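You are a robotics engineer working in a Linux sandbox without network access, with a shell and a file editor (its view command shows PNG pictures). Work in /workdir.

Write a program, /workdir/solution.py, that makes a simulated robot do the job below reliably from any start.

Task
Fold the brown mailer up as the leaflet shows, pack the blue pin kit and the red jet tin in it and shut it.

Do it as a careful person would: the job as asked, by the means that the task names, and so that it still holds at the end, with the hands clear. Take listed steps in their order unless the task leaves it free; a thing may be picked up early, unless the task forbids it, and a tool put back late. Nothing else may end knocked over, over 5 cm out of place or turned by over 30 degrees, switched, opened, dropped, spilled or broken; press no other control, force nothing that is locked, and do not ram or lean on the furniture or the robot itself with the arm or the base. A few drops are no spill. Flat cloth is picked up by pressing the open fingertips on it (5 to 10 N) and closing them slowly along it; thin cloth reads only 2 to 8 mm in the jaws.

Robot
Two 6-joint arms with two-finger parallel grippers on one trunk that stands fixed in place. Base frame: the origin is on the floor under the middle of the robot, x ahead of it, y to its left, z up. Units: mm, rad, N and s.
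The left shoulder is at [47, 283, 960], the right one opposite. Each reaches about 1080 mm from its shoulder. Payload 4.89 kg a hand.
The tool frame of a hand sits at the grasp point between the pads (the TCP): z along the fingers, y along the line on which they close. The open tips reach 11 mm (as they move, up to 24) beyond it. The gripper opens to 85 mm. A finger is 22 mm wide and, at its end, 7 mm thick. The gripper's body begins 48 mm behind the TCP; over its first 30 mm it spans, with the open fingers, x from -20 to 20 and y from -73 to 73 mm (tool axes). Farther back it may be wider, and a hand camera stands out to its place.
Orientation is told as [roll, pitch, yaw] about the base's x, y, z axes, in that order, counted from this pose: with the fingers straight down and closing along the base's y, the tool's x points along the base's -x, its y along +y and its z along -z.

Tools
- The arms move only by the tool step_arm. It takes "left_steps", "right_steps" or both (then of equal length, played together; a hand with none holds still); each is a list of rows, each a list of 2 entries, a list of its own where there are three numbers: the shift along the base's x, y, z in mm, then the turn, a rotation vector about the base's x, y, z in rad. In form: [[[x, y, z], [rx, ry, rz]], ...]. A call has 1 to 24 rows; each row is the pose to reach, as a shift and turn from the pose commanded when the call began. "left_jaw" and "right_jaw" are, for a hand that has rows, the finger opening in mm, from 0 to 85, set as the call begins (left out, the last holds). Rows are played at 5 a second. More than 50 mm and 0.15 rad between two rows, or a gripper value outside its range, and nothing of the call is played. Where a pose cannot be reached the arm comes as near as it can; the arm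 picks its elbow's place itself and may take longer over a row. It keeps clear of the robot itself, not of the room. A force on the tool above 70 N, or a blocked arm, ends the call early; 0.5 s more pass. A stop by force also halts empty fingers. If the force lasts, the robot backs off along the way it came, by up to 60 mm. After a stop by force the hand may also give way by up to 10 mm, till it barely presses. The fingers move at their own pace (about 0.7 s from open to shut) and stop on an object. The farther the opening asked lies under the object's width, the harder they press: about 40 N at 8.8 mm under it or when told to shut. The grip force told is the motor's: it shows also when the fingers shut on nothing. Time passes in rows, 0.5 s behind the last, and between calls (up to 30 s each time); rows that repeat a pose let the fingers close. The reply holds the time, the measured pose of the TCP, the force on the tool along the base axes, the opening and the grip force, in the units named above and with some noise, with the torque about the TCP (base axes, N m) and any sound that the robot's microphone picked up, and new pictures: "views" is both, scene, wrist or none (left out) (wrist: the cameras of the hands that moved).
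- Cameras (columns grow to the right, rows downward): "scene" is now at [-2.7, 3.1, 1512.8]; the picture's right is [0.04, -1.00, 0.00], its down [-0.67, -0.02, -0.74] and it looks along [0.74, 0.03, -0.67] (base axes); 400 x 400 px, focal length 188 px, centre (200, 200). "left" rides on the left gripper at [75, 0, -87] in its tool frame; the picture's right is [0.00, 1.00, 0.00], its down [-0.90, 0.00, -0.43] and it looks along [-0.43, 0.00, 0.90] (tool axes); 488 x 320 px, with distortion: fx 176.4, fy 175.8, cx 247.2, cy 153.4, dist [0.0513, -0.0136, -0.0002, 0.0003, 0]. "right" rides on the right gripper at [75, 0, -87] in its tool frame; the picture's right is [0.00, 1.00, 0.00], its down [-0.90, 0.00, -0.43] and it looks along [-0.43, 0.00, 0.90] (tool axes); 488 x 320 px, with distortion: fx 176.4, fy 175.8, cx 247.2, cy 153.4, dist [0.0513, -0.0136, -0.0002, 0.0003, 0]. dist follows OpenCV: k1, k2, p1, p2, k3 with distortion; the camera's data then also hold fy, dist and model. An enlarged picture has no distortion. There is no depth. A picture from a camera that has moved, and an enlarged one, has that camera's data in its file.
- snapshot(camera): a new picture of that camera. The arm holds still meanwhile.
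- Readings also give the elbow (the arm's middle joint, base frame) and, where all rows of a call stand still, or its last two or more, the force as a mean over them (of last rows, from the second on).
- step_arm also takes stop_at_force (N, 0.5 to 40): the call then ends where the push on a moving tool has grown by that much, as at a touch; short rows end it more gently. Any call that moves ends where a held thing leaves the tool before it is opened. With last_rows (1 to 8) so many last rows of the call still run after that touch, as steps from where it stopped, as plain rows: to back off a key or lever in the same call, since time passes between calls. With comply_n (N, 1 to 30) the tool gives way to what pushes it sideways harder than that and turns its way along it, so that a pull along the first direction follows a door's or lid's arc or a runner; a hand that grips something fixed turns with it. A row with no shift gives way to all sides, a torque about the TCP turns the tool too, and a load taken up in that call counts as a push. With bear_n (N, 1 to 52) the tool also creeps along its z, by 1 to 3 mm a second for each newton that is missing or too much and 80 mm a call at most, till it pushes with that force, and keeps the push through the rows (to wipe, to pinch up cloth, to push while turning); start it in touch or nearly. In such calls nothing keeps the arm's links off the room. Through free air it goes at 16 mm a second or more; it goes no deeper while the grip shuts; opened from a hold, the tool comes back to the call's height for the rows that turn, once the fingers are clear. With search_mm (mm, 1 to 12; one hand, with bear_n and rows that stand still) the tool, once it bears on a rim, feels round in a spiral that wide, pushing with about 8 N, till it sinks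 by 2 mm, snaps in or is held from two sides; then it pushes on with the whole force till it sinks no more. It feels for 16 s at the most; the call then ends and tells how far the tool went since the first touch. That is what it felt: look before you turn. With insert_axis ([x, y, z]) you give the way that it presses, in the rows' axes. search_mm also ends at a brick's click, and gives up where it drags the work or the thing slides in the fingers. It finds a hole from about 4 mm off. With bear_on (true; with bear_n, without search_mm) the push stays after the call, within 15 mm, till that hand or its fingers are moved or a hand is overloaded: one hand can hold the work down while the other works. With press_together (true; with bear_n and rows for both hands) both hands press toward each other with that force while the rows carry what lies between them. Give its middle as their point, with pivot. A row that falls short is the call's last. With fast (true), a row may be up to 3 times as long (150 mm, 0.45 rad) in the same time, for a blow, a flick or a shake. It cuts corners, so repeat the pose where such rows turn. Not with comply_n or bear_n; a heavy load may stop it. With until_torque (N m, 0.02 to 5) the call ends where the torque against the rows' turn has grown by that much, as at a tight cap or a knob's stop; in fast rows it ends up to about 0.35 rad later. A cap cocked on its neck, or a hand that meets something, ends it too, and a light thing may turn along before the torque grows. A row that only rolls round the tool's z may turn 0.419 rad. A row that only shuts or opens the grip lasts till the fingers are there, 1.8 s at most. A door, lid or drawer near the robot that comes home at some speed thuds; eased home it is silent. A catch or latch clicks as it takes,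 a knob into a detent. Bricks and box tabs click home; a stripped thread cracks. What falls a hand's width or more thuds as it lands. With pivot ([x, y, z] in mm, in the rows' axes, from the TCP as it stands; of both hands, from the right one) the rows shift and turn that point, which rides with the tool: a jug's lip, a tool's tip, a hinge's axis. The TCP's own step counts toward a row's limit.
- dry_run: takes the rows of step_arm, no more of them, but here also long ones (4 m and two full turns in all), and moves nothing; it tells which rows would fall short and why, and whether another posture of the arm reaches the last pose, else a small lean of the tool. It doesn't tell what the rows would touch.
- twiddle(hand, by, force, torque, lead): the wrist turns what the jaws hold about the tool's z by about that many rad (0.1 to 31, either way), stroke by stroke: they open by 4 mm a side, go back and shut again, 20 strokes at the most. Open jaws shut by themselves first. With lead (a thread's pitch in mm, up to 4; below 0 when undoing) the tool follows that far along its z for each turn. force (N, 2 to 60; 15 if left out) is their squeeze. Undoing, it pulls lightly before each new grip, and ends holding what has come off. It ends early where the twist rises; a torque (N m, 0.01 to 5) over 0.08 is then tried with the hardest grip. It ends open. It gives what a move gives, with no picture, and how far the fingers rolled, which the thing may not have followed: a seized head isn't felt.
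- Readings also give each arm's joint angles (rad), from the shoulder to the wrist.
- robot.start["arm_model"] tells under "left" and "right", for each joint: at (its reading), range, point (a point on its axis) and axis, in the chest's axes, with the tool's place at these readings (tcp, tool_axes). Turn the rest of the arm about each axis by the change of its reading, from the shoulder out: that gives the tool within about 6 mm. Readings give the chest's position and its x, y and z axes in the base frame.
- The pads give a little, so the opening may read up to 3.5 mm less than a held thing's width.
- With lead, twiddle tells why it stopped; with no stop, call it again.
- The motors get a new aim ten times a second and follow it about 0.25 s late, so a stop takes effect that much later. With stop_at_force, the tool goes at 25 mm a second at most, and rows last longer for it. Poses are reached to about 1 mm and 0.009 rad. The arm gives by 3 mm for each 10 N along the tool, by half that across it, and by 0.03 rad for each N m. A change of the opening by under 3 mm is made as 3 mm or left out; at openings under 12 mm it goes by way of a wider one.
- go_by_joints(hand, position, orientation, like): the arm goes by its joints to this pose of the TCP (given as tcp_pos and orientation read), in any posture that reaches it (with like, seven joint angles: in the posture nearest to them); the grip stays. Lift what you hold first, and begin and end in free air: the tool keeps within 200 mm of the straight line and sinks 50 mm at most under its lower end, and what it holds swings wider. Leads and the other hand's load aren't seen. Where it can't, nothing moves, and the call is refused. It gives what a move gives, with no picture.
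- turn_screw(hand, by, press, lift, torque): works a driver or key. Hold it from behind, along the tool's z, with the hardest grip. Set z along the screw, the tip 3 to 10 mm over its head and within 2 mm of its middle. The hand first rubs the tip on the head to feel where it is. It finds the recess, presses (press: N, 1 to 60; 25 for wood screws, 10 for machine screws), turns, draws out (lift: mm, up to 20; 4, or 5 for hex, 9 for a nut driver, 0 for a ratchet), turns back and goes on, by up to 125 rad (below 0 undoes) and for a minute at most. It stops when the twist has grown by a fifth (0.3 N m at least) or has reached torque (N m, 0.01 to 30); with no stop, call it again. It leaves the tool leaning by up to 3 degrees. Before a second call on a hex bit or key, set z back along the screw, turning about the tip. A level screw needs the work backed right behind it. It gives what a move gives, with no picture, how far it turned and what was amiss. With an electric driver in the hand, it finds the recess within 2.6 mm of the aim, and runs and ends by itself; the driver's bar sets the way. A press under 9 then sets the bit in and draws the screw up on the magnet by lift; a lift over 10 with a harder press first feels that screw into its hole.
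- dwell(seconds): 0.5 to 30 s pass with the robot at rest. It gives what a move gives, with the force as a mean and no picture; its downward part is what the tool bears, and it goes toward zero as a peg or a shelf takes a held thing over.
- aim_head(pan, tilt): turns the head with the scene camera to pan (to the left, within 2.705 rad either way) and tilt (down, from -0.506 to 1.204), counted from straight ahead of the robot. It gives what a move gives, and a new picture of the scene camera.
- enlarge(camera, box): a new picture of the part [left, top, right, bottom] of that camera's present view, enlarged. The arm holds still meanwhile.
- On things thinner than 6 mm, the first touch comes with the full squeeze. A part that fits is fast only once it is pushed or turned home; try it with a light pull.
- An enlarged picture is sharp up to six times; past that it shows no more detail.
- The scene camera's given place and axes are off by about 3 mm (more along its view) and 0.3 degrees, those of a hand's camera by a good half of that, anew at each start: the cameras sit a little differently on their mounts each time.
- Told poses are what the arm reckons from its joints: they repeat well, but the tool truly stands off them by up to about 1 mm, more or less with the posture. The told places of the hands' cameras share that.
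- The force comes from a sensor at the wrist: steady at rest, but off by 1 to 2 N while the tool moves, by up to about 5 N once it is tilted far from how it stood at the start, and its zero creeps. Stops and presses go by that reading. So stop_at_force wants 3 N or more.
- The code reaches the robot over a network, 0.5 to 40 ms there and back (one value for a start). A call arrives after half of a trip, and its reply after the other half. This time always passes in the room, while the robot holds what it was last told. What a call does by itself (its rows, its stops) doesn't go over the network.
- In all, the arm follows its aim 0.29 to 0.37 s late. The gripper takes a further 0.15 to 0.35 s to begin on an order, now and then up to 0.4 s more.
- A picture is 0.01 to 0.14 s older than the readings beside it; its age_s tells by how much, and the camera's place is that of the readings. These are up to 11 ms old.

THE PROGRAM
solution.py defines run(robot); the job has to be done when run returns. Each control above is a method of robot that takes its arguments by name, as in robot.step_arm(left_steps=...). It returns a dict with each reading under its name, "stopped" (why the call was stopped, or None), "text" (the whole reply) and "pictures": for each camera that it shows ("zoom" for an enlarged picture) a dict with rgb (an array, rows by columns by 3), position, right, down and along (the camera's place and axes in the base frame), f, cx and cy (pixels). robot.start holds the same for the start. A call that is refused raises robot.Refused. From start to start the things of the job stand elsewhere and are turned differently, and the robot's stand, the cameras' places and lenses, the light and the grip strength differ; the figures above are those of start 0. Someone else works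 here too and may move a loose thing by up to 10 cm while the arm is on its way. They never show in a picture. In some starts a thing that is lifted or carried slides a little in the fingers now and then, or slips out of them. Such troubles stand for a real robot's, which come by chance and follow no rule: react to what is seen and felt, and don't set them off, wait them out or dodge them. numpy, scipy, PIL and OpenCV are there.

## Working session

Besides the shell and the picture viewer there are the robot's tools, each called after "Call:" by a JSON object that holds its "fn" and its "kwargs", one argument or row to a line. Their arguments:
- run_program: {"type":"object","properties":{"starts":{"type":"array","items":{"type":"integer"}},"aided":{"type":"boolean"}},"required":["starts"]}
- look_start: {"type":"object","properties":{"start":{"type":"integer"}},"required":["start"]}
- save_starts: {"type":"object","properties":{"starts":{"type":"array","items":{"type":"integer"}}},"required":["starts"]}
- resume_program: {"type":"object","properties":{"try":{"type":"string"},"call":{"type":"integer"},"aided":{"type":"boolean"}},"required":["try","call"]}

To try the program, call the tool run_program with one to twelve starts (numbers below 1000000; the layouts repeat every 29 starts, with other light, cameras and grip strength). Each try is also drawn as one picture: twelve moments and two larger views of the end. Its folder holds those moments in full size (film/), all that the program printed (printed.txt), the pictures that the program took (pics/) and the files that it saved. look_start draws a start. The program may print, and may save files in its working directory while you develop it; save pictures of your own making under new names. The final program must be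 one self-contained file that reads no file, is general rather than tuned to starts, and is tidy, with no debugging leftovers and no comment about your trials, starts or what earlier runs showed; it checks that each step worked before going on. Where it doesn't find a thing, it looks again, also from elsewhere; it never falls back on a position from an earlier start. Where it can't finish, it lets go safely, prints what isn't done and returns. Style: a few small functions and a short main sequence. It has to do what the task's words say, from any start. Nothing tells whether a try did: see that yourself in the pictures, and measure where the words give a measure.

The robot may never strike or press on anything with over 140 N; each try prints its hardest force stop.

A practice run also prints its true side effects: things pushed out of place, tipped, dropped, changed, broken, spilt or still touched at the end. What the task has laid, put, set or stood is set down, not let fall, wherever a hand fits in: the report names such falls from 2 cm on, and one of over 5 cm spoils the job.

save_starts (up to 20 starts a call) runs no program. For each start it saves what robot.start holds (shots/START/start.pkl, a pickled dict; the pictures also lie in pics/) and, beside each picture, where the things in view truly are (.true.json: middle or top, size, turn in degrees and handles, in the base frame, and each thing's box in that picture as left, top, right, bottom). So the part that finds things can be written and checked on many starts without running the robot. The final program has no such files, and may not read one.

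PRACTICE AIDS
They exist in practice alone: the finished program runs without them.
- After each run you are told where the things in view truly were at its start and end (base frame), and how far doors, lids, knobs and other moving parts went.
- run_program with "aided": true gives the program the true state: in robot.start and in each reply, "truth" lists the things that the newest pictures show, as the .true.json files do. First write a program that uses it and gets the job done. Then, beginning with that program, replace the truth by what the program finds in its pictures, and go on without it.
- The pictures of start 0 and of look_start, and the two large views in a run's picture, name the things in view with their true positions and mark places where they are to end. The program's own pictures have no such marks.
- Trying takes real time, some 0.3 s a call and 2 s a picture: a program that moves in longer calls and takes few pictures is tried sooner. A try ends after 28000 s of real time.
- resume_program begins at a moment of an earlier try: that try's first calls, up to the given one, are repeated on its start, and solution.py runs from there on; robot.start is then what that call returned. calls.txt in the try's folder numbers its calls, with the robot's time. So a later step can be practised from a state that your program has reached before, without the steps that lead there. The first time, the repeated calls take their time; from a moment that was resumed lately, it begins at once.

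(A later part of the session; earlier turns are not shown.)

View /workdir/pics/a.png

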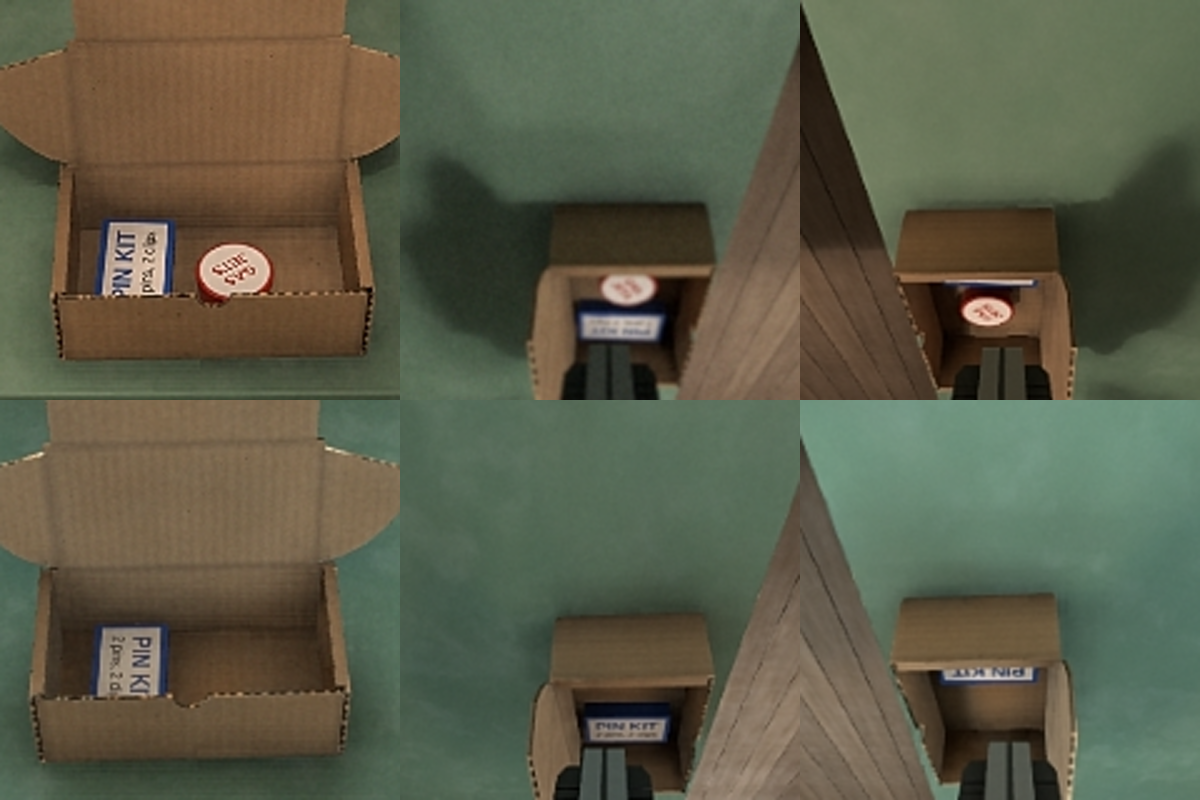

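```bash
cd /workdir/dev && ls && wc -l p0.py p1.py p2.py p3.py p4.py p9.py && cat p0.py p1.py
```

```text
d1.py
d2.py
d3.py
d4.py
devtail.py
e1.py
e10.py
e2.py
e3.py
e4.py
e5.py
e6.py
e7.py
e8.py
e9.py
geo.py
layouts.pkl
lg.sh
lib.py
mk.sh
mock.py
mock2.py
model.py
mont.py
off.py
p0.py
p1.py
p2.py
p3.py
p4.py
p9.py
rect.py
res.py
show.sh
st.py
sub.py
t1.py
t2.py
top.py
tr.py
v1.py
v2.py
v3.py
v4.py
v5.py
v6.py
   75 p0.py
  185 p1.py
  188 p2.py
  115 p3.py
  269 p4.py
   88 p9.py
  920 total
"""Fold the brown mailer, pack the pin kit and the jet tin into it, and shut it.

Lengths are in mm and angles in degrees. The mailer's own frame has its origin on the table under
the middle of the base panel, u to the right, v toward the lid and z up. A side s is 1 (right) or -1.
Card springs back, so every fold is bent well past its angle and held there for a while.
"""
import re
from collections import namedtuple
from itertools import product

import cv2
import numpy as np
from scipy.ndimage import map_coordinates
from scipy.spatial.transform import Rotation

U, V, Z = np.eye(3)
DOWN = np.diag([-1.0, 1.0, -1.0])
HAND = {1: 'right', -1: 'left'}
TABLE = 740.0
PLACE = ('x', 'y', 'yaw')

# The blank, as panel: (parent, hinge, outline). A hinge (a, 0) is the line u = a, and (0, b) is v = b.
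PANELS = {name: (parent, hinge, [(s * u, v) for s in HAND for u, v in half]) for name, parent, hinge, half in (
    ('base', None, None, [(98.2, -56.5), (98.2, 56.5)]),
    ('front', 'base', (0, -56.5), [(95, -56.5), (95, -118.3)]),
    ('back', 'base', (0, 56.5), [(95, 56.5), (95, 119.5)]),
    ('lid', 'back', (0, 119.5), [(87, 119.5), (87, 229)]),
    ('flap', 'lid', (0, 229), [(82, 229), (82, 268), (77, 280.5), (64, 285.5)]))}
EAR = [(95, 58.5), (143, 59), (146.5, 63), (146.5, 100.5), (122, 115), (95, 116.5)]
PANELS.update({(name, s): (parent, (s * hinge, 0), [(s * u, v) for u, v in outline])
               for s in HAND for name, parent, hinge, outline in (
    ('front ear', 'front', 95, [(u, -v) for u, v in EAR]),
    ('back ear', 'back', 95, EAR),
    ('wing', 'lid', 87, [(87, 122), (107, 128.5), (127, 146.5), (141, 168), (141, 203), (87, 222.5)]),
    ('outer', 'base', 98.2, [(98.2, -58), (161.4, -58), (161.4, 58), (98.2, 58)]),
    ('top', ('outer', s), 161.4, [(161.4, -55), (168, -54), (168, 54), (161.4, 55)]),
    ('inner', ('top', s), 168, [(168, -53.5), (228, -50.5), (228, 50.5), (168, 53.5)]))})

Item = namedtuple('Item', 'name length width colour')
KIT = Item('pin kit', 85, 50, lambda view: (view.yellow < -0.42) & (view.red < 0.15))
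TIN = Item('jet tin', 52, 52, lambda view: (view.red > 0.6) & (view.yellow < 0.3 * view.red - 0.17))

# How far each camera's shift (mm) and tilt may be off what the robot tells.
MOUNT_ERROR = {(camera, i): size * (2.5 if i < 3 else 0.25)
               for camera, size in (('scene', 1), ('left', 0.5), ('right', 0.5)) for i in range(6)}

# Points on the outside of the shut fingers, from their tip, in the tool's axes.
FINGERS = np.array([(a * x, b * y, -d) for a in HAND for b in HAND for d in range(0, 90, 2) for x, y in (
    (np.interp(d, [36, 40], [11, 19.5]), np.interp(d, [37, 44.5], [7.3, 20])),
    (8, np.interp(d, [16, 18, 37, 51, 88], [7.3, 14, 16, 31, 61])))])


class Fumble(Exception):
    """A move didn't go as planned; the step can be tried again."""


class Stuck(Exception):
    """The job can't be finished."""


def rot(axis, angle):
    return cv2.Rodrigues(np.asarray(axis, float) / np.linalg.norm(axis) * np.radians(angle))[0]


def ramp(x, xs, ys):
    return float(np.interp(x, xs, ys))


def wrap(angle, period=360):
    return (angle + period / 2) % period - period / 2


def origin(frame):
    return np.array([frame['x'], frame['y'], TABLE])


# ---------------------------------------------------------------------------------------- pictures
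# A model is a dict of the mailer's place and fold angles, the x of the table's front edge,
# and the corrections to the cameras' mounts.

def corners(model):
    """The corners of both faces of each panel, in the base frame."""
    place = {None: (rot(Z, model['yaw']), origin(model) + 1.5 * Z)}
    found = []
    for name, (parent, hinge, outline) in PANELS.items():
        R, t = place[parent]
        if model.get(name):
            h = np.array([*hinge, 0.0])
            fold = rot((h[1], -h[0], 0), model[name])
            R, t = R @ fold, R @ (h - fold @ h) + t
        place[name] = R, t
        found.append(np.array([(u, v, z) for z in (-1.5, 1.5) for u, v in outline]) @ R.T + t)
    return found


class View:
    """An undistorted picture, with its colours told as log ratios relative to the table's green."""

    def __init__(self, camera, picture, model):
        self.camera, self.f, rgb = camera, picture['f'], picture['rgb']
        self.centre = np.array([picture['cx'], picture['cy']]) - 0.5
        self.position = np.array(picture['position'], float)
        self.axes = np.column_stack([picture[k] for k in ('right', 'down', 'along')])
        if 'dist' in picture:
            old, new = (np.array([[self.f, 0, self.centre[0]], [0, f, self.centre[1]], [0, 0, 1]])
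                        for f in (picture['fy'], self.f))
            rgb = cv2.undistort(rgb, old, np.array(picture['dist'], float), None, new)
        level = np.log(cv2.GaussianBlur(rgb.astype('f4'), (0, 0), 0.7) + 4)
        red, yellow = level[..., 0] - level[..., 1], level[..., 1] - level[..., 2]
        x, y, _ = np.moveaxis(self.ground(model, np.dstack(np.indices(red.shape)[::-1])), 2, 0)
        floor = x < model.get('edge', 0)
        near = (abs(x - 850) < 450) & (abs(y) < 750) & ~floor
        green = near & (red < -0.05) & (yellow > 0.08)
        red0, yellow0, level0 = (np.median(a[green if green.any() else ...]) for a in (red, yellow, level[..., 1]))
        self.red, self.yellow, self.bright = red - red0, yellow - yellow0, level[..., 1] - level0
        self.table = near & (self.red < 0.16) & (abs(self.yellow) < 0.16)
        self.card = ((self.red > 0.24) & (self.yellow > np.maximum(0, 0.4 * self.red - 0.2))
                     & (self.bright > -1.2) & ~floor)
        self.evidence = self.card.astype('f4') - self.table

    def mount(self, model):
        error = np.array([model.get((self.camera, i), 0.0) for i in range(6)])
        return self.position + self.axes @ error[:3], self.axes @ cv2.Rodrigues(np.radians(error[3:]))[0]

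    def project(self, model, points):
        position, axes = self.mount(model)
        q = (points - position) @ axes
        return self.f * q[..., :2] / np.maximum(q[..., 2:], 10) + self.centre

    def ground(self, model, pixels, height=0.0):
        """Where the rays through these pixels come down to this height over the table."""
        position, axes = self.mount(model)
        rays = (pixels - self.centre) / self.f @ axes[:, :2].T + axes[:, 2]
        return position + rays * (TABLE + height - position[2]) / np.minimum(rays[..., 2:], -1e-6)

    def silhouette(self, model, panels):
        """The mailer's mask, and the panels' contours as pairs of corner numbers."""
        mask, edges, first = np.zeros(self.red.shape, 'u1'), [], 0
        for points in panels:
            pixels = self.project(model, points)
            hull = cv2.convexHull(pixels.astype('f4'), returnPoints=False).ravel()
            cv2.fillConvexPoly(mask, np.round(pixels[hull] * 8).astype('i4'), 1, shift=3)
            edges += zip(first + hull, first + np.roll(hull, -1))
            first += len(points)
        return mask, np.array(edges)


def sample(image, pixels, order=0):
    return map_coordinates(image, [pixels[..., 1], pixels[..., 0]], order=order)


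def pixels_of(mask):
    return np.argwhere(mask)[:, ::-1]


def table_edge(view, model):
    """The x at which the green of the table begins."""
    x, y = np.meshgrid(np.arange(400.0, 1000), np.arange(-350.0, 350, 8))
    green = sample(view.table.astype('f4'), view.project(model, np.dstack([x, y, 0 * x + TABLE])), 1) > 0.5
    return float(np.percentile(np.where(green.any(1), x[0, green.argmax(1)], 1000), 25))


def overlap(views, model):
    """How many pixels of the model's silhouette lie on card, less those on bare table."""
    panels = corners(model)
    return sum(float(view.evidence[view.silhouette(model, panels)[0] > 0].sum()) for view in views)


def search(views, model, shift, turn):
    """The place within this shift and turn at which most of the mailer falls on card."""
    points = np.vstack([p.mean(0) + 0.85 * (p[:len(p) // 2] - p.mean(0))
                        for p in corners({**model, 'x': 0, 'y': 0, 'yaw': 0})])
    for shift, step, turn, angle in ((shift, 14, turn, 6), (15, 3, 6, 1.5)):
        grid = np.array([(model['x'] + x, model['y'] + y, 0)
                         for x, y in product(np.arange(-shift, shift + 1, step), repeat=2)])
        options = []
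        for yaw in model['yaw'] + np.arange(-turn, turn + 1, angle):
            placed = grid[:, None] + points @ rot(Z, yaw).T
            score = sum(sample(view.evidence, view.project(model, placed)).mean(1) for view in views)
            options.append((score.max(), *grid[score.argmax(), :2], yaw))
        model = {**model, **dict(zip(PLACE, max(options)[1:]))}
    return model


def contour_errors(view, model, span):
    """Points on the model's contour (two corners and a share between them), their normals, and
    how many pixels along these, within span mm, the picture passes from card to table."""
    panels = corners(model)
    mask, edges = view.silhouette(model, panels)
    pixels = view.project(model, np.vstack(panels))
    along = pixels[edges[:, 1]] - pixels[edges[:, 0]]
    length = np.linalg.norm(along, axis=1)
    count = np.minimum(length // 4, 100).astype(int)
    which = np.repeat(np.arange(len(edges)), count)
    share = np.concatenate([(np.arange(n) + 0.5) / n for n in count])[:, None]
    normal = along[which, ::-1] * (1, -1) / length[which, None]
    at = pixels[edges[which, 0]] + share * along[which]
    reach = int(3 + span * view.f / np.linalg.norm(origin(model) - view.position))
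    steps = np.arange(-reach - 4, reach + 5)
    card, table = (sample(m, at[:, None] + steps[:, None] * normal[:, None]) for m in (view.card, view.table))
    border = (card[:, :-8] & card[:, 2:-6] & table[:, 6:-2] & table[:, 8:]) * (reach + 1 - abs(steps[4:-4]))
    error = steps[4:-4][border.argmax(1)].astype(float)
    for _ in range(2):
        window = at[:, None] + (error[:, None] + np.arange(-2.75, 3, 0.5))[..., None] * normal[:, None]
        error += 6 * np.clip((sample(view.red, window, 1) - 0.15) / 0.22, 0, 1).mean(1) - 3
    keep = (sample(mask, at + 3 * normal) == 0) & border.any(1)
    return edges[which[keep]], share[keep], normal[keep], error[keep]


def refine(views, model, free):
    """Fit the model's contours to the pictures; free maps each value to fit to its uncertainty."""
    start, model, sigma = model, dict(model), np.array(list(free.values()), float)
    for span in (12, 10, 7, 5, 3, 2, 1.5, 1.5):
        trials = [model] + [{**model, k: model.get(k, 0) + 0.05} for k in free]
        points = [np.vstack(corners(trial)) for trial in trials]
        A, b = [np.diag(1 / sigma)], [np.array([start.get(k, 0) - model.get(k, 0) for k in free]) / sigma]
        model['matched'] = 0
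        for view in views:
            ends, share, normal, error = contour_errors(view, model, span)
            pixels = np.array([view.project(trial, p) for trial, p in zip(trials, points)])
            moved = (pixels[1:] - pixels[0]) / 0.05
            slope = (((1 - share) * moved[:, ends[:, 0]] + share * moved[:, ends[:, 1]]) * normal).sum(2).T
            weight = 0.7 / (1 + (error / (0.6 * span)) ** 2)
            A.append(slope * weight[:, None])
            b.append(error * weight)
            model['matched'] += int((abs(error) < 1.2).sum())
        change = np.linalg.lstsq(np.vstack(A), np.concatenate(b), rcond=None)[0]
        model.update({k: model.get(k, 0) + d for k, d in zip(free, change)})
    return model


def measure(views, model, folds):
    """Fit place and angles. The given folds may stand at any angle, the others near their last."""
    bent = [name for name in PANELS if name in model]
    free = {'x': 20, 'y': 20, 'yaw': 10, **dict.fromkeys(bent, 6),
            **{k: size / (4 if bent else 1) for k, size in MOUNT_ERROR.items()}}
    fitted = refine(views, model, free)
    if not folds:
        return fitted
    for name in list(folds) * 2:
        angles = [fitted[name], *range(-60 if name == 'lid' else 0, 121, 10)]
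        fitted[name] = max(angles, key=lambda a: overlap(views, {**fitted, name: a}) - 1.5 * abs(a - fitted[name]))
    return refine(views, {**fitted, **{k: model[k] for k in MOUNT_ERROR}}, free)


def find_item(view, model, item):
    """The place of a blob of the item's colour and size that lies on the table, or None."""
    coloured = item.colour(view)
    other = (~view.table & ~view.card & (view.bright > -0.7)) | coloured
    blobs = cv2.connectedComponents(cv2.morphologyEx(other.astype('u1'), cv2.MORPH_OPEN, np.ones((3, 3))))[1]
    options = []
    for label in np.unique(blobs[coloured & (blobs > 0)]):
        blob = (blobs == label).astype('u1')
        around = cv2.dilate(blob, np.ones((15, 15))) > blob
        (x, y), (a, b), yaw = cv2.minAreaRect(view.ground(model, pixels_of(blob), 9)[:, :2].astype('f4'))
        misfit = max(abs(max(a, b) - item.length - 10), abs(min(a, b) - item.width - 10))
        if misfit < 20 and abs(view.evidence[around]).mean() > 0.5:
            options.append((misfit, x, y, yaw if a > b else yaw + 90))
    return dict(zip(PLACE, min(options)[1:])) if options else None
```

```bash
cd /workdir/dev && cat p2.py p3.py
```

```text
# ------------------------------------------------------------------------------------------ moving
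# A pose is the TCP's position and the tool's axes in the base frame.

def tool(lean_u=0, lean_v=0, camera=(0, -1)):
    """Axes of a tool that points down, its body leaning toward u and v, its camera to one side."""
    x = np.array([*camera, 0.0])
    upright = np.column_stack([x, np.cross(-Z, x), -Z])
    return rot((-lean_v, lean_u, 0), np.hypot(lean_u, lean_v)) @ upright if lean_u or lean_v else upright


def pose(frame, tip, R, opening=0):
    """The pose that puts the middle of the fingertips at this point of a frame."""
    M = rot(Z, frame['yaw'])
    beyond = np.sqrt(57.5 ** 2 - (opening / 2 - 5.6) ** 2) - 33
    return origin(frame) + M @ (np.asarray(tip, float) - beyond * R[:, 2]), M @ R


def low(R, opening=0):
    """How far the fingertips' lowest corner lies under their middle."""
    return 11 * abs(R[2, 0]) + (7 + opening / 2) * abs(R[2, 1])


def within_reach(s, frame, tip, R):
    """R, leant toward the shoulder as far as it takes to reach this point of the frame."""
    away = rot(Z, -frame['yaw']) @ (origin(frame) - (47, -283 * s, 0)) + tip
    return rot(np.cross(Z, away), -ramp(np.hypot(*away[:2]), [835, 1005], [0, 35])) @ R


def between(a, b, share):
    turn = Rotation.from_matrix(b[1] @ a[1].T).as_rotvec()
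    return a[0] + share * (b[0] - a[0]), cv2.Rodrigues(share * turn)[0] @ a[1]


class Job:
    """The robot, the poses last asked of its hands, and the model of the mailer."""

    def __init__(self, robot):
        self.robot, self.reply = robot, robot.start
        self.asked = {s: self.measured(s) for s in HAND}
        self.model = {'x': 740, 'y': 0, 'yaw': -90, **dict.fromkeys(MOUNT_ERROR, 0.0)}
        self.head, self.views, self.load = None, [], None

    def read(self, s, name):
        return self.reply[f'{HAND[s]}_{name}']

    def measured(self, s):
        turn = Rotation.from_euler('xyz', self.read(s, 'orientation')).as_matrix()
        return np.array(self.read(s, 'tcp_pos'), float), turn @ DOWN

    def at(self, tip, R, opening=0):
        return pose(self.model, tip, R, opening)

    def raised(self, s, height):
        return self.asked[s][0] + height * Z, self.asked[s][1]

    def behind(self, hinge, flat, up, length, angle, radius, R):
        """The pose in which the shut fingers, touching a panel from behind, hold it at this angle."""
        c, s = np.cos(np.radians(angle)), np.sin(np.radians(angle))
        along, normal = c * flat + s * up, c * up - s * flat
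        outside = FINGERS @ R.T
        touching = outside[radius + outside @ along < length]
        return self.at(hinge + radius * along - normal * ((touching @ normal).max() + 1.5), R)

    def play(self, rows, jaws, **options):
        """One call of the arms through these poses; tells why it stopped, if it did."""
        for s, poses in rows.items():
            p0, R0 = self.asked[s]
            options[HAND[s] + '_steps'] = [[(p - p0).tolist(), Rotation.from_matrix(R @ R0.T).as_rotvec().tolist()]
                                           for p, R in poses]
            if s in jaws:
                options[HAND[s] + '_jaw'] = float(jaws[s])
        self.reply = self.robot.step_arm(**options)
        stopped = self.reply['stopped']
        self.asked.update({s: self.measured(s) for s in HAND} if stopped else {s: rows[s][-1] for s in rows})
        return stopped

    def move(self, paths, jaws=None, step=30, turn=0.14, hold=0):
        """Take the hands through their lists of poses together, by rows of this size at most."""
        rows = {s: [self.asked[s]] for s in paths}
        for i in range(max(map(len, paths.values()))):
            legs = {s: (rows[s][-1], path[min(i, len(path) - 1)]) for s, path in paths.items()}
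            count = 1 + int(max(max(np.linalg.norm(b[0] - a[0]) / step,
                                    Rotation.from_matrix(b[1] @ a[1].T).magnitude() / turn) for a, b in legs.values()))
            for s, (a, b) in legs.items():
                rows[s] += [between(a, b, (k + 1) / count) for k in range(count)]
        rows = {s: poses[1:] + poses[-1:] * hold for s, poses in rows.items()}
        for first in range(0, max(map(len, rows.values())), 24):
            stopped = self.play({s: poses[first:first + 24] for s, poses in rows.items()}, jaws or {})
            shifted = re.search(r'row (\d+).*left the tool', stopped or '')
            if shifted and not self.load:
                # The robot also halts when card merely shifts between the fingers.
                rest = {s: poses[first + int(shifted[1]):] or poses[-1:] for s, poses in rows.items()}
                return self.move(rest, jaws, step, turn)
            if stopped or max(np.linalg.norm(self.read(s, 'wrist_force')) for s in HAND) > 50:
                raise Fumble(stopped or 'a hand presses too hard')

    def feel(self, s, target, force=4):
        """Go straight toward the target pose till the hand touches; tells whether it did."""
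        start = self.asked[s]
        way = target[0] - start[0]
        count = int(np.clip(np.linalg.norm(way) / 2, 1, 24))
        stopped = self.play({s: [between(start, target, (k + 1) / count) for k in range(count)]}, {},
                            stop_at_force=force)
        self.asked[s] = between(start, target, (self.measured(s)[0] - start[0]) @ way / (way @ way))
        return bool(stopped)

    def descend(self, s, target):
        """Go to a pose close to the work, expecting to touch nothing."""
        if self.feel(s, target, 8):
            raise Fumble('something is in the way of the fingers')

    def set_jaw(self, s, opening, hold=2):
        self.move({s: [self.asked[s]]}, {s: opening}, hold=hold)
        return self.read(s, 'width')

    def let_go(self, s, opening, away):
        self.load = None
        self.set_jaw(s, opening)
        self.move({s: [away]}, step=25)

    def wait(self, seconds):
        self.reply = self.robot.dwell(seconds=seconds)

    def hand_view(self, s):
        return View(HAND[s], self.robot.snapshot(camera=HAND[s])['pictures'][HAND[s]], self.model)

    def head_view(self, centre, radius):
        """An enlarged picture from the head of what lies within this radius of a point."""
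        half = int(np.clip(self.head.f * radius / np.linalg.norm(centre - self.head.position), 34, 190))
        column, row = np.clip(self.head.project(self.model, centre), half, 400 - half).astype(int).tolist()
        reply = self.robot.enlarge(camera='scene', box=[column - half, row - half, column + half, row + half])
        return View('scene', reply['pictures']['zoom'], self.model)


# ----------------------------------------------------------------------------------------- looking

def stand_back(job, height=200):
    """Hold the shut hands up on either side of the mailer, their cameras looking at it."""
    frame = {'x': min(job.model['x'], 800), 'y': job.model['y'], 'yaw': -90}
    job.move({s: [pose(frame, (215 * s, 20, height), tool(30 * s, 0, (s, 0)))] for s in HAND},
             dict.fromkeys(HAND, 0), step=45, hold=1)
    job.asked = {s: between(job.asked[s], job.measured(s), 0.5) for s in HAND}


def withdraw(job):
    """After a fumble: let go, and back the hands out along their fingers, the one that holds card last."""
    for s in sorted(HAND, key=lambda s: 1.5 < job.read(s, 'width') < 6):
        width, (p, R) = job.read(s, 'width'), job.asked[s]
        job.let_go(s, min(width + 16, 85) if width > 1.5 else 0, (p - 70 * R[:, 2] + 15 * Z, R))


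def survey(job, pan=0.0, tilt=0.8):
    """Search the whole table for the mailer with the head camera."""
    picture = job.robot.aim_head(pan=pan, tilt=tilt)['pictures']['scene']
    job.model.setdefault('edge', table_edge(View('scene', picture, job.model), job.model))
    job.head = View('scene', picture, job.model)
    job.model = search([job.head], {**job.model, 'x': job.model['edge'] + 170, 'y': 0}, 280, 180)


def look(job, folds=()):
    """Measure the mailer with all three cameras; if it isn't found, look again from elsewhere."""
    for height, pan in ((200, 0), (280, 0.15), (240, -0.15)):
        if pan:
            survey(job, pan)
        stand_back(job, height)
        job.views = [job.head_view(np.vstack(corners(job.model)).mean(0), 330), *map(job.hand_view, HAND)]
        fits = [measure(job.views, guess, folds) for guess in (job.model, search(job.views, job.model, 126, 36))]
        best = max(fits, key=lambda fit: fit['matched'])
        if best['matched'] > 80:
            job.model = best
            return
    raise Stuck("I can't find the mailer")


def locate(job, item):
    """The place of an item on the table, from the head camera or else from the hands'."""
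    for y, radius in ((300, 380), (-300, 380), (0, 380), (0, 750)):
        place = find_item(job.head_view(np.array([job.model['edge'] + 200, y, TABLE]), radius), job.model, item)
        if place:
            return place
    for s in HAND:
        job.move({s: [pose({**job.model, 'yaw': -90}, (330 * s, 80, 260), tool())]}, {s: 85}, step=45, hold=1)
        place = find_item(job.hand_view(s), job.model, item)
        if place:
            return place
    raise Stuck(f"I can't find the {item.name}")


# --------------------------------------------------------------------------------- moving the items

def side_of(place):
    return 1 if place['y'] < 0 else -1


def over_item(s, item, place, height, opening):
    """The pose with the jaws across an item at this place, their lowest corner at this height."""
    yaw = wrap(place['yaw'] - 30 * s, 180) + 30 * s
    if item.length == item.width:
        yaw = np.degrees(np.arctan2(place['y'] + 283 * s, place['x'] - 47))
    frame = {**place, 'yaw': yaw}
    R = within_reach(s, frame, 0 * Z, DOWN)
    return pose(frame, (height + low(R, item.width)) * Z, R, opening)


def holds(job, s, item):
    return abs(job.read(s, 'width') - item.width) < 5


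def pick(job, item, place):
    """Grip an item, after checking its place from close by. Tells the hand and the place."""
    s, wide = side_of(place), item.width + 30
    for _ in range(4):
        job.move({s: [over_item(s, item, place, 90, item.width)]}, {s: wide}, step=45, hold=1)
        seen = find_item(job.hand_view(s), job.model, item)
        if not seen:
            raise Fumble(f'the {item.name} is not where it was')
        steady, place = np.linalg.norm(origin(seen) - origin(place)) < 15, seen
        if steady:
            break
    job.move({s: [over_item(s, item, place, 25, item.width)]}, step=20)
    job.descend(s, over_item(s, item, place, 3, item.width))
    job.set_jaw(s, item.width - 7, hold=4)
    if not holds(job, s, item):
        raise Fumble(f'the fingers missed the {item.name}')
    job.load = item
    return s, place


def set_down(job, s, item, target):
    """Lower a held item toward the target pose till it stands, and let it go."""
    job.feel(s, target, 3)
    job.move({s: [job.raised(s, 1)]})
    job.let_go(s, item.width + 8, job.raised(s, 85))


# ------------------------------------------------------------------------- bringing the blank round

def route(model):
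    """Places that take the blank clear of the leaflet, turn its lid away from the robot,
    and leave its front wall hanging over the table's edge."""
    turn = wrap(model['yaw'] + 90)
    places = [{'x': model['edge'] + ramp(abs(t), [0, 30, 80], [77, 100, 175]), 'y': 0, 'yaw': t - 90}
              for t in np.linspace(turn, 0, 2 + int(abs(turn) / 6))]
    return [{k: model[k] for k in PLACE}, {**places[0], 'y': model['y']}] + places


def squared(model):
    return abs(model['x'] - model['edge'] - 79) < 9 and abs(model['y']) < 40 and abs(wrap(model['yaw'] + 90)) < 4


def in_the_way(model, item, x, y):
    """Whether an item here would be swept by the blank or lie where the hands fold it."""
    radius = np.hypot(item.length, item.width) / 2 if item is KIT else item.width / 2
    hulls = [cv2.convexHull(np.vstack(corners(place))[:, :2].astype('f4')) for place in route(model)]
    swept = max(cv2.pointPolygonTest(hull, (float(x), float(y)), True) for hull in hulls) > -radius - 15
    return swept or any(abs(y) < wide + radius and x < model['edge'] + deep + radius
                        for wide, deep in ((365, 110), (255, 350)))


def clear_away(job, item, place):
    """Carry an item that is in the way to the nearest free spot on its side of the table."""
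    model = job.model
    s, place = pick(job, item, place)
    spots = sorted(product(model['edge'] + np.arange(100, 280, 25), -s * np.arange(250, 500, 25)),
                   key=lambda p: np.hypot(p[0] - place['x'], p[1] - place['y']))
    x, y = next((p for p in spots if not any(in_the_way(model, item, p[0] + dx, p[1] + 12 * s) for dx in (-12, 12))),
                (model['edge'] + 200, -490 * s))
    spot = {**place, 'x': x, 'y': y}
    job.move({s: [over_item(s, item, p, 13, item.width) for p in (place, spot)]}, step=20)
    set_down(job, s, item, over_item(s, item, spot, 0, item.width))


def slide_blank(job):
    """Take the blank along its route between two fingers in opposite corners of its outline."""
    places, turn = route(job.model), wrap(job.model['yaw'] + 90)
    if abs(turn) > 95:
        places = [p for p in places if abs(wrap(p['yaw'] + 90)) > 82]
    slant = (1 if turn > 0 else -1) * (1 if abs(turn) > 95 else -1)
    right = -1 if abs(turn) > 95 else 1
    middle = rot(Z, places[len(places) // 2]['yaw'])
    camera = {s: min(((1, 0), (-1, 0), (0, 1), (0, -1)), key=lambda c: (1, 0.7 * s) @ middle[:2, :2] @ c) for s in HAND}

    def finger(s, place, gap, height):
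        out = right * s * np.array([U, slant * V])
        corner = (146.5, 58) @ out
        R = within_reach(s, place, corner, tool(camera=camera[s]))
        outside = FINGERS @ R.T
        lowest = outside[outside[:, 2] < outside[:, 2].min() + 2.6]
        return pose(place, corner + (gap - (lowest @ out.T).min(0)) @ out + (height - lowest[:, 2].min()) * Z, R)

    job.move({s: [finger(s, places[0], 9, z) for z in (60, 12)] for s in HAND}, step=40)
    table = {}
    for s in HAND:
        job.feel(s, finger(s, places[0], 9, -3))
        table[s] = job.asked[s][0][2] - finger(s, places[0], 9, 0)[0][2]
        if table[s] > 2:
            raise Fumble('a finger came down on the blank')
    # The fingertips bear lightly on the table, or the card would slip under them.
    job.move({s: [finger(s, places[0], 9, table[s] - 1.8)] + [finger(s, p, 1.5, table[s] - 1.8) for p in places]
              for s in HAND}, step=10, turn=0.07, hold=1)
    job.model.update(places[-1])
    job.move({s: [finger(s, places[-1], gap, z) for gap, z in ((4, 3), (7, 60))] for s in HAND})
```

```bash
cd /workdir/dev && cat p4.py p9.py
```

```text
# ---------------------------------------------------------------------------------- folding the tray

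def pin(job, s, u, v, R, height=3):
    """Hold the mailer down at this point with the shut fingers, by about 20 N."""
    job.move({s: [job.at((u, v, height + z), R) for z in (85, 45)]}, {s: 0}, step=35)
    job.descend(s, job.at((u, v, height + low(R) + 5), R))
    job.move({s: [job.at((u, v, height + low(R) - 11.5), R)]}, step=4, hold=1)
    if job.read(s, 'wrist_force')[2] < 8:
        raise Fumble('the fingers found nothing to hold down')


def on_wall(job, s, pitch=0, roll=0, up=0):
    """The pose of a hand that grips the front wall, the mailer tipped forward or toward that hand."""
    tipped = rot(V, roll * s) @ rot(U, pitch)
    return job.at((98 * s, -56.5, 1.5) + tipped @ (-63 * s, 0, 30 + up), tipped @ tool(20 * s, 0, (s, 0)))


def take_wall(job, s):
    pitch = np.clip(90 - job.model['front'], -5, 12)
    job.move({s: [on_wall(job, s, pitch, up=up) for up in (110, 50)]}, {s: 40}, step=35)
    job.descend(s, on_wall(job, s, pitch))
    if not 1 < job.set_jaw(s, 0, hold=3) < 6:
        raise Fumble('the fingers missed the front wall')


def fold_front(job):
    """Scoop the front wall up from beyond the table's edge."""
    def push(angle):
        R = tool(ramp(angle, [0, 60, 130], [10, 25, 35]), ramp(angle, [0, 60, 130], [-50, -40, -5]))
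        return job.behind((30, -56.5, 1.5), -V, Z, 62, angle, ramp(angle, [0, 60], [57, 46]), R)

    pin(job, -1, -5, 22, tool(-35, 10))
    p, R = push(-8)
    toward = rot(Z, job.model['yaw']) @ -V
    job.move({1: [(p + 45 * toward + z * Z, R) for z in (150, 20)] + [(p + 30 * toward, R), (p, R)]}, step=35)
    job.move({1: [push(a) for a in (*range(0, 41, 5), *range(50, 151, 10), 155, 160, 160)]})
    job.wait(6)
    job.move({1: [push(a) for a in range(140, 69, -10)] + [job.at((60, -100, 110), tool(25, -20))]})
    job.move({-1: [job.raised(-1, 20), job.at((-30, 10, 110), tool(-35, 10))]})


def fold_back(job):
    """Tip the blank by its front wall to get a finger under the lid, and raise the back wall by it."""
    hinge, flat, steep = np.array([75, 56.5, 1.5]), tool(72), tool(45, 25)

    def lift(angle):
        arm = rot(U, angle) @ (-13, ramp(angle, [16, 60], [196, 184]), -14)
        return job.at(hinge + arm, tool(ramp(angle, [20, 60], [72, 50])))

    def push(angle, radius=47):
        return job.behind(hinge, V, Z, 63 if radius < 63 else 230, angle, radius, steep)

    job.move({1: [job.at((125, 248, z), flat) for z in (130, 55)]}, step=35)
    take_wall(job, -1)
    job.move({-1: [on_wall(job, -1, 64)]}, step=4, turn=0.06, hold=1)
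    job.move({1: [job.at((105, 248, 42), flat), lift(16)]}, step=15)
    job.move({-1: [on_wall(job, -1, -4)]}, step=4, turn=0.06)
    job.let_go(-1, 24, on_wall(job, -1, -4, up=70))
    pin(job, -1, 45, -19, tool(-15, -13))
    job.move({1: [lift(a) for a in range(20, 97, 4)]})
    job.move({1: [push(96, 170), push(96, 50)]}, step=15)
    job.move({1: [push(a) for a in (*range(100, 151, 5), 156, 156, 162, 162)]})
    job.wait(6)
    job.move({1: [push(a) for a in range(140, 79, -10)] + [job.at(p, steep) for p in ((110, 85, 40), (190, 100, 90))]})
    job.move({-1: [job.raised(-1, 85)]})


def fold_ears(job, s):
    """Push in the front and the back ear of one side."""
    R = tool(52 * s)

    def push(end, angle):
        return job.behind((95 * s, 60 * end, 22), s * U, -end * V, 52, angle, ramp(angle, [0, 80], [41, 35]), R)

    def beside(v, z):
        return job.at((175 * s, v, z), R)

    job.move({-s: [job.at((-130 * s, -30, 130), tool(-10 * s, -5))], s: [beside(0, 130)]}, step=40)
    pin(job, -s, -15 * s, 0, tool(-10 * s, -5))
    for end in (-1, 1):
        job.move({s: [beside(102 * end, 80), beside(102 * end, 30), push(end, -38)]})
        job.move({s: [push(end, a) for a in (*range(-20, 91, 10), *range(100, 161, 11))]}, hold=1)
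        job.wait(5)
        job.move({s: [push(end, a) for a in range(145, 59, -15)] + [beside(20 * end, 40), beside(20 * end, 100)]})
    job.move({-s: [job.raised(-s, 110)]})


def nudge_lid(job, s, start, end, hold=1):
    """Push the lid from behind, from one angle to the other, so that the back wall stands upright."""
    R = tool(50 * s)

    def push(angle, u=66):
        return job.at((u * s, 58, 64) + rot(U, angle) @ (0, ramp(angle, [40, 90], [138, 126]), -13), R)

    job.move({s: [job.at((175 * s, 60, 190), R), push(start, 125), push(start)]}, step=35)
    job.move({s: [push(a) for a in np.linspace(start, end, 10)]}, hold=hold)
    job.move({s: [push(a) for a in np.linspace(end, 60, 8)] + [push(60, 125), job.at((190 * s, 40, 190), R)]}, step=35)


def raise_side(job, s):
    """Tip the tray to get a finger under a side flap, raise it, and crease it at the wall's top."""
    R = tool(50 * s)

    def lift(angle):
        u, z, _ = (98.2, 1.5, 0) + rot(Z, angle) @ (112, -ramp(angle, [0, 50], [10, 7]), 0)
        return job.at((s * u, 0, max(z, 8)), R)

    def crease(angle):
        hinge = (s * ramp(angle, [0, 100], [99.5, 96]), 0, 66)
        return job.behind(hinge, Z, -s * U, 60, angle, 45, tool(s * ramp(angle, [0, 100], [50, 25])))

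    take_wall(job, -s)
    job.move({-s: [on_wall(job, -s, -1)]})
    if job.model['lid'] < -8:
        nudge_lid(job, s, 40, 110, hold=10)
    job.move({s: [job.at((255 * s, 0, z), R) for z in (130, 30)]})
    job.move({-s: [on_wall(job, -s, 0, 10)]}, step=4, turn=0.04, hold=1)
    job.move({s: [job.at((245 * s, 0, 9), R), lift(0)]}, step=12)
    job.move({-s: [on_wall(job, -s)], s: [lift(14)]}, step=4, turn=0.04)
    job.move({s: [lift(a) for a in range(20, 86, 5)]})
    job.move({s: [crease(a) for a in range(0, 101, 10)]}, hold=2)
    job.move({s: [crease(a) for a in range(90, 19, -14)] + [job.at((u * s, 0, 140), R) for u in (135, 190)]})
    job.let_go(-s, 20, on_wall(job, -s, up=80))


def roll_side(job, s):
    """Close the jaws round a creased side flap, so that it rolls over the ears and its tabs click home."""
    def around(lean, height, opening, out=1.5):
        """The pose with the outer fingertip at this height on the outer wall."""
        u, z, _ = (99.7 + out, height, 0) + rot(Z, -lean) @ (-opening / 2, 0, 0)
        return job.at((s * u, 0, z), tool(lean * s), opening)

    take_wall(job, -s)
    job.move({-s: [on_wall(job, -s, 1)]})
    nudge_lid(job, s, 52, 94)
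    job.move({s: [job.at((190 * s, 0, 120), tool(50 * s)), around(58, 50, 0, 75)]})
    job.move({s: [around(58, 30, 62, 70)]}, {s: 62}, hold=1)
    job.move({s: [around(58, 39, 62, 20), around(58, 39, 62)]}, step=6)
    job.move({s: [around(48.6, 21, 62)]}, step=4)
    for lean, height, opening in ((42, 22, 54), (34, 22, 47), (26, 19, 40), (15, 15, 34), (3, 11, 29)):
        job.move({s: [around(lean, height, opening)]}, {s: opening}, turn=0.08, hold=1)
    # Leaning out again lifts the tabs over the base while the jaws close.
    for lean, opening, jaw in ((9, 23, 20), (6, 14, 13), (0, 9.7, 0), (-5, 9.7, 0), (0, 9.7, 0)):
        job.move({s: [around(lean, 11, opening, 0)]}, {s: jaw}, turn=0.05, hold=2)
    job.let_go(s, 20, around(0, 90, 9.7, 0))
    job.move({s: [job.at((90 * s, 0, 90), tool())]}, {s: 0}, hold=2)
    job.move({s: [job.at((90 * s, 0, 73), tool())]})
    job.move({s: [job.at((90 * s, 0, 59), tool())]}, step=2, hold=3)
    job.move({s: [job.at((90 * s, 0, 100), tool())]})
    job.let_go(-s, 24, on_wall(job, -s, 1, up=80))


# ----------------------------------------------------------------------------------------- packing

def packed_at(job, item):
    """The u of an item that the last pictures show in the tray, or None."""
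    spots = np.vstack([view.ground(job.model, pixels_of(item.colour(view)), 18) for view in job.views])
    u, v, _ = ((spots - origin(job.model)) @ rot(Z, job.model['yaw'])).T
    u = u[(abs(u) < 90) & (abs(v) < 56)]
    return float(np.percentile(u, [3, 97]).mean()) if len(u) > 40 else None


def make_room(job, s):
    """Push the pin kit toward one end of the tray; the open hand only fits into its middle."""
    u, R = s * packed_at(job, KIT), tool(-8 * s, -8)
    start = max(u - 45, -45)
    job.move({s: [job.at(p, R) for p in ((150 * s, -30, 130), (start * s, 4, 100), (start * s, 4, 50))]}, step=35)
    job.descend(s, job.at((start * s, 4, 10), R))
    job.move({s: [job.at((u * s, 4, z), R) for u, z in ((16, 10), (4, 12), (4, 110))]}, step=15)
    job.move({s: [job.at((150 * s, -30, 130), R)]}, step=40)


def pack(job, item, u):
    """Carry an item round the lid's wing into the tray, and set it down at this u."""
    s, place = pick(job, item, locate(job, item))
    R = tool(0, -12)

    def above(u, v, height):
        return job.at((u, v, height + 3 + low(R)), R, item.width)

    job.move({s: [over_item(s, item, place, 30, item.width), above(230 * s, -10, 30), above(150 * s, -10, 80),
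                  above(u, 4, 80)]}, step=35)
    if not holds(job, s, item):
        raise Fumble(f'the {item.name} slipped')
    job.move({s: [above(u, 4, 30)]}, step=15)
    set_down(job, s, item, above(u, 4, -1))
    job.move({s: [job.at((160 * s, -30, 140), tool(15 * s))]}, step=40)


# ---------------------------------------------------------------------------------------- shutting
# Here the lid's angle is counted from shut (0) to upright (90), and the flap's from straight.

def on_lid(lid, flap, distance):
    """A point on the outer face of the flap at this distance from its fold; of the lid, if below 0."""
    raised = rot(U, -lid)
    beyond = rot(U, flap if distance > 0 else 0) @ (0, -distance, 1.5)
    return (0, 56.5, 64.5) + raised @ ((0, -109.5, 0) + beyond)


def on_flap(job, s, bend=0, up=22):
    """The pose of a hand that grips the flap of the upright lid, bent forward by this angle."""
    R = rot(U, bend - 1)
    return job.at((-15 * s, 58.4, 174) + up * R @ Z, R @ tool(10 * s, 0, (s, 0)))


def take_flap(job, s):
    job.move({s: [job.at((170 * s, -10, 275), tool(10 * s, 0, (s, 0))), on_flap(job, s, up=85),
                  on_flap(job, s, up=68)]}, {s: 50}, step=40)
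    job.descend(s, on_flap(job, s))
    if not 1 < job.set_jaw(s, 0, hold=3) < 6:
        raise Fumble('the fingers missed the flap')


def fold_wing(job, s):
    """Push in one wing while the other hand steadies the lid."""
    R = tool(62 * s)

    def push(angle):
        return job.behind((87 * s, 56.5, 128), s * U, -V, 54, angle, ramp(angle, [0, 80], [44, 40]), R)

    take_flap(job, -s)
    job.move({s: [job.at((185 * s, 85, 135), R), push(-18)]}, step=25)
    job.move({s: [push(a) for a in range(0, 161, 10)]}, hold=1)
    job.wait(4)
    job.move({s: [push(a) for a in range(145, 59, -15)] + [job.at((175 * s, 10, 135), R)]})
    job.let_go(-s, 30, on_flap(job, -s, up=90))
    job.move({-s: [job.at((-190 * s, 0, 265), tool(-20 * s, 0, (-s, 0)))]}, step=40)


def hold_tray(job):
    pin(job, -1, -102, 0, tool(-20, 0, (-1, 0)), height=65)


def bend_flap(job):
    hold_tray(job)
    take_flap(job, 1)
    job.move({1: [on_flap(job, 1, bend) for bend in range(5, 91, 5)]}, hold=1)
    job.wait(3)
    job.move({1: [on_flap(job, 1, bend) for bend in range(80, 49, -10)]})
    job.let_go(1, 30, on_flap(job, 1, 50, 85))
    job.move({1: [job.at((170, -10, 250), tool(20, 0, (1, 0)))], -1: [job.raised(-1, 40)]}, step=40)


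def shut(job):
    """Lower the lid, curl its flap between the jaws, lead it in behind the front wall and press."""
    def finger_on(point, finger, opening, lean):
        """The pose with the front (-1) or the back (1) fingertip at this point."""
        R = rot(U, -lean)
        return job.at(point - finger * opening / 2 * R @ V, R @ tool(camera=(1, 0)), opening)

    def lead(lid, flap, up=0):
        return finger_on(on_lid(lid, flap, 33) + (up + 7 * np.sin(np.radians(max(0, lid - flap - 8)))) * Z, -1, 74, 8)

    hold_tray(job)
    job.move({1: [job.at((170, 20, 270), tool(10, 0, (1, 0))), lead(92, 48, 40)]}, {1: 74}, step=35)
    job.move({1: [lead(92, 48)]}, step=20)
    job.move({1: [lead(lid, ramp(lid, [38, 90], [62, 50])) for lid in range(86, 37, -4)]}, hold=1)
    for flap in (70, 80, 90, 99, 108, 116):
        opening = 72 * np.cos(np.radians(flap / 2)) + 6
        job.move({1: [finger_on(on_lid(37, flap, 36), -1, opening, 37 - flap / 2)]}, {1: opening}, hold=1)
    job.move({1: [finger_on(on_lid(lid, flap, 36), -1, opening, lid - flap / 2)
                  for lid, flap in ((34, 116), (31, 116), (28, 116), (24, 112))]}, hold=1)
    job.move({1: [finger_on(on_lid(lid, 0, -back), 1, opening, lean) for lid, back, lean in (
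        (23, 35, -26), (21, 34, -18), (18, 32, -10), (18, 32, -10), (14, 30, -5),
        (10, 30, 0), (6, 30, 0), (2, 30, 0), (-1, 30, 0), (-3, 30, 0))]}, hold=2)
    job.wait(5)
    job.move({s: [job.raised(s, 50)] for s in HAND})


# ------------------------------------------------------------------------------------ the sequence

def attempt(job, action, *arguments, leaves=None):
    """Try a step and look at the result. leaves: the fold angles that it should leave."""
    leaves = leaves or {}
    try:
        action(job, *arguments)
        job.model.update(leaves)
    except Fumble as trouble:
        print(f'{action.__name__}: {trouble}')
        withdraw(job)
        job.model = {**dict.fromkeys(leaves, 0), **job.model}
    look(job, leaves)


def fold(job, least, leaves, action, *arguments):
    """Repeat a step until the pictures show these folds at their least angles."""
    for _ in range(3):
        attempt(job, action, *arguments, leaves=leaves)
        if all(job.model[name] > angle for name, angle in least.items()):
            return
    raise Stuck(f'{action.__name__} left a fold short of its angle')


def square_up(job):
    """Clear the items out of the way and bring the blank to the table's edge."""
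    stand_back(job)
    survey(job)
    look(job)
    job.model['edge'] = np.mean([table_edge(view, job.model) for view in job.views[1:]])
    for _ in range(10):
        places = {item: locate(job, item) for item in (KIT, TIN)}
        blocking = [(item, p) for item, p in places.items() if in_the_way(job.model, item, p['x'], p['y'])]
        if blocking:
            attempt(job, clear_away, *blocking[0])
        elif not squared(job.model):
            attempt(job, slide_blank)
        else:
            return
    raise Stuck("the blank isn't square to the table's edge")


def fold_tray(job):
    ears = {(name, s): -12 for name in ('front ear', 'back ear') for s in HAND}
    fold(job, {'front': 68}, {'front': 87, ('front ear', 1): -20, ('front ear', -1): -20}, fold_front)
    fold(job, {'back': 65}, {'back': 81, 'lid': -30, **ears}, fold_back)
    for s in HAND:
        ears = (('front ear', s), ('back ear', s))
        fold(job, dict.fromkeys(ears, 65), dict.fromkeys(ears, 87), fold_ears, s)
    for s in HAND:
        outer, top, inner = (('outer', s), ('top', s), ('inner', s))
        fold(job, {outer: 25, top: 20}, {outer: 46, top: 41, inner: 3, 'lid': 0}, raise_side, s)
        fold(job, {outer: 80, inner: 70}, {outer: 90, top: 83, inner: 97}, roll_side, s)


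def pack_items(job):
    for _ in range(10):
        kit, tin = packed_at(job, KIT), packed_at(job, TIN)
        if kit is None:
            attempt(job, pack, KIT, -12)
        elif tin is not None:
            return
        elif abs(kit) < 42:
            attempt(job, make_room, 1 if kit > 0 else -1)
        else:
            attempt(job, pack, TIN, -20 * np.sign(kit))
    raise Stuck("the items aren't both in the tray")


def shut_lid(job):
    for s in HAND:
        fold(job, {('wing', s): 75}, {('wing', s): 92}, fold_wing, s)
    fold(job, {'flap': 30}, {'flap': 49}, bend_flap)
    fold(job, {'lid': 82, 'flap': 70}, {'lid': 90, 'flap': 88}, shut)


def run(robot):
    job = Job(robot)
    steps = [('fold the mailer', square_up), ('fold the mailer', fold_tray),
             ('pack the items', pack_items), ('shut the mailer', shut_lid)]
    for done, (_, step) in enumerate(steps):
        try:
            step(job)
        except (Stuck, Fumble, robot.Refused) as trouble:
            print(f'Stopped: {trouble}. Not done:', ', '.join(dict(steps[done:])))
            return
    print('The mailer is folded, packed and shut.')
```

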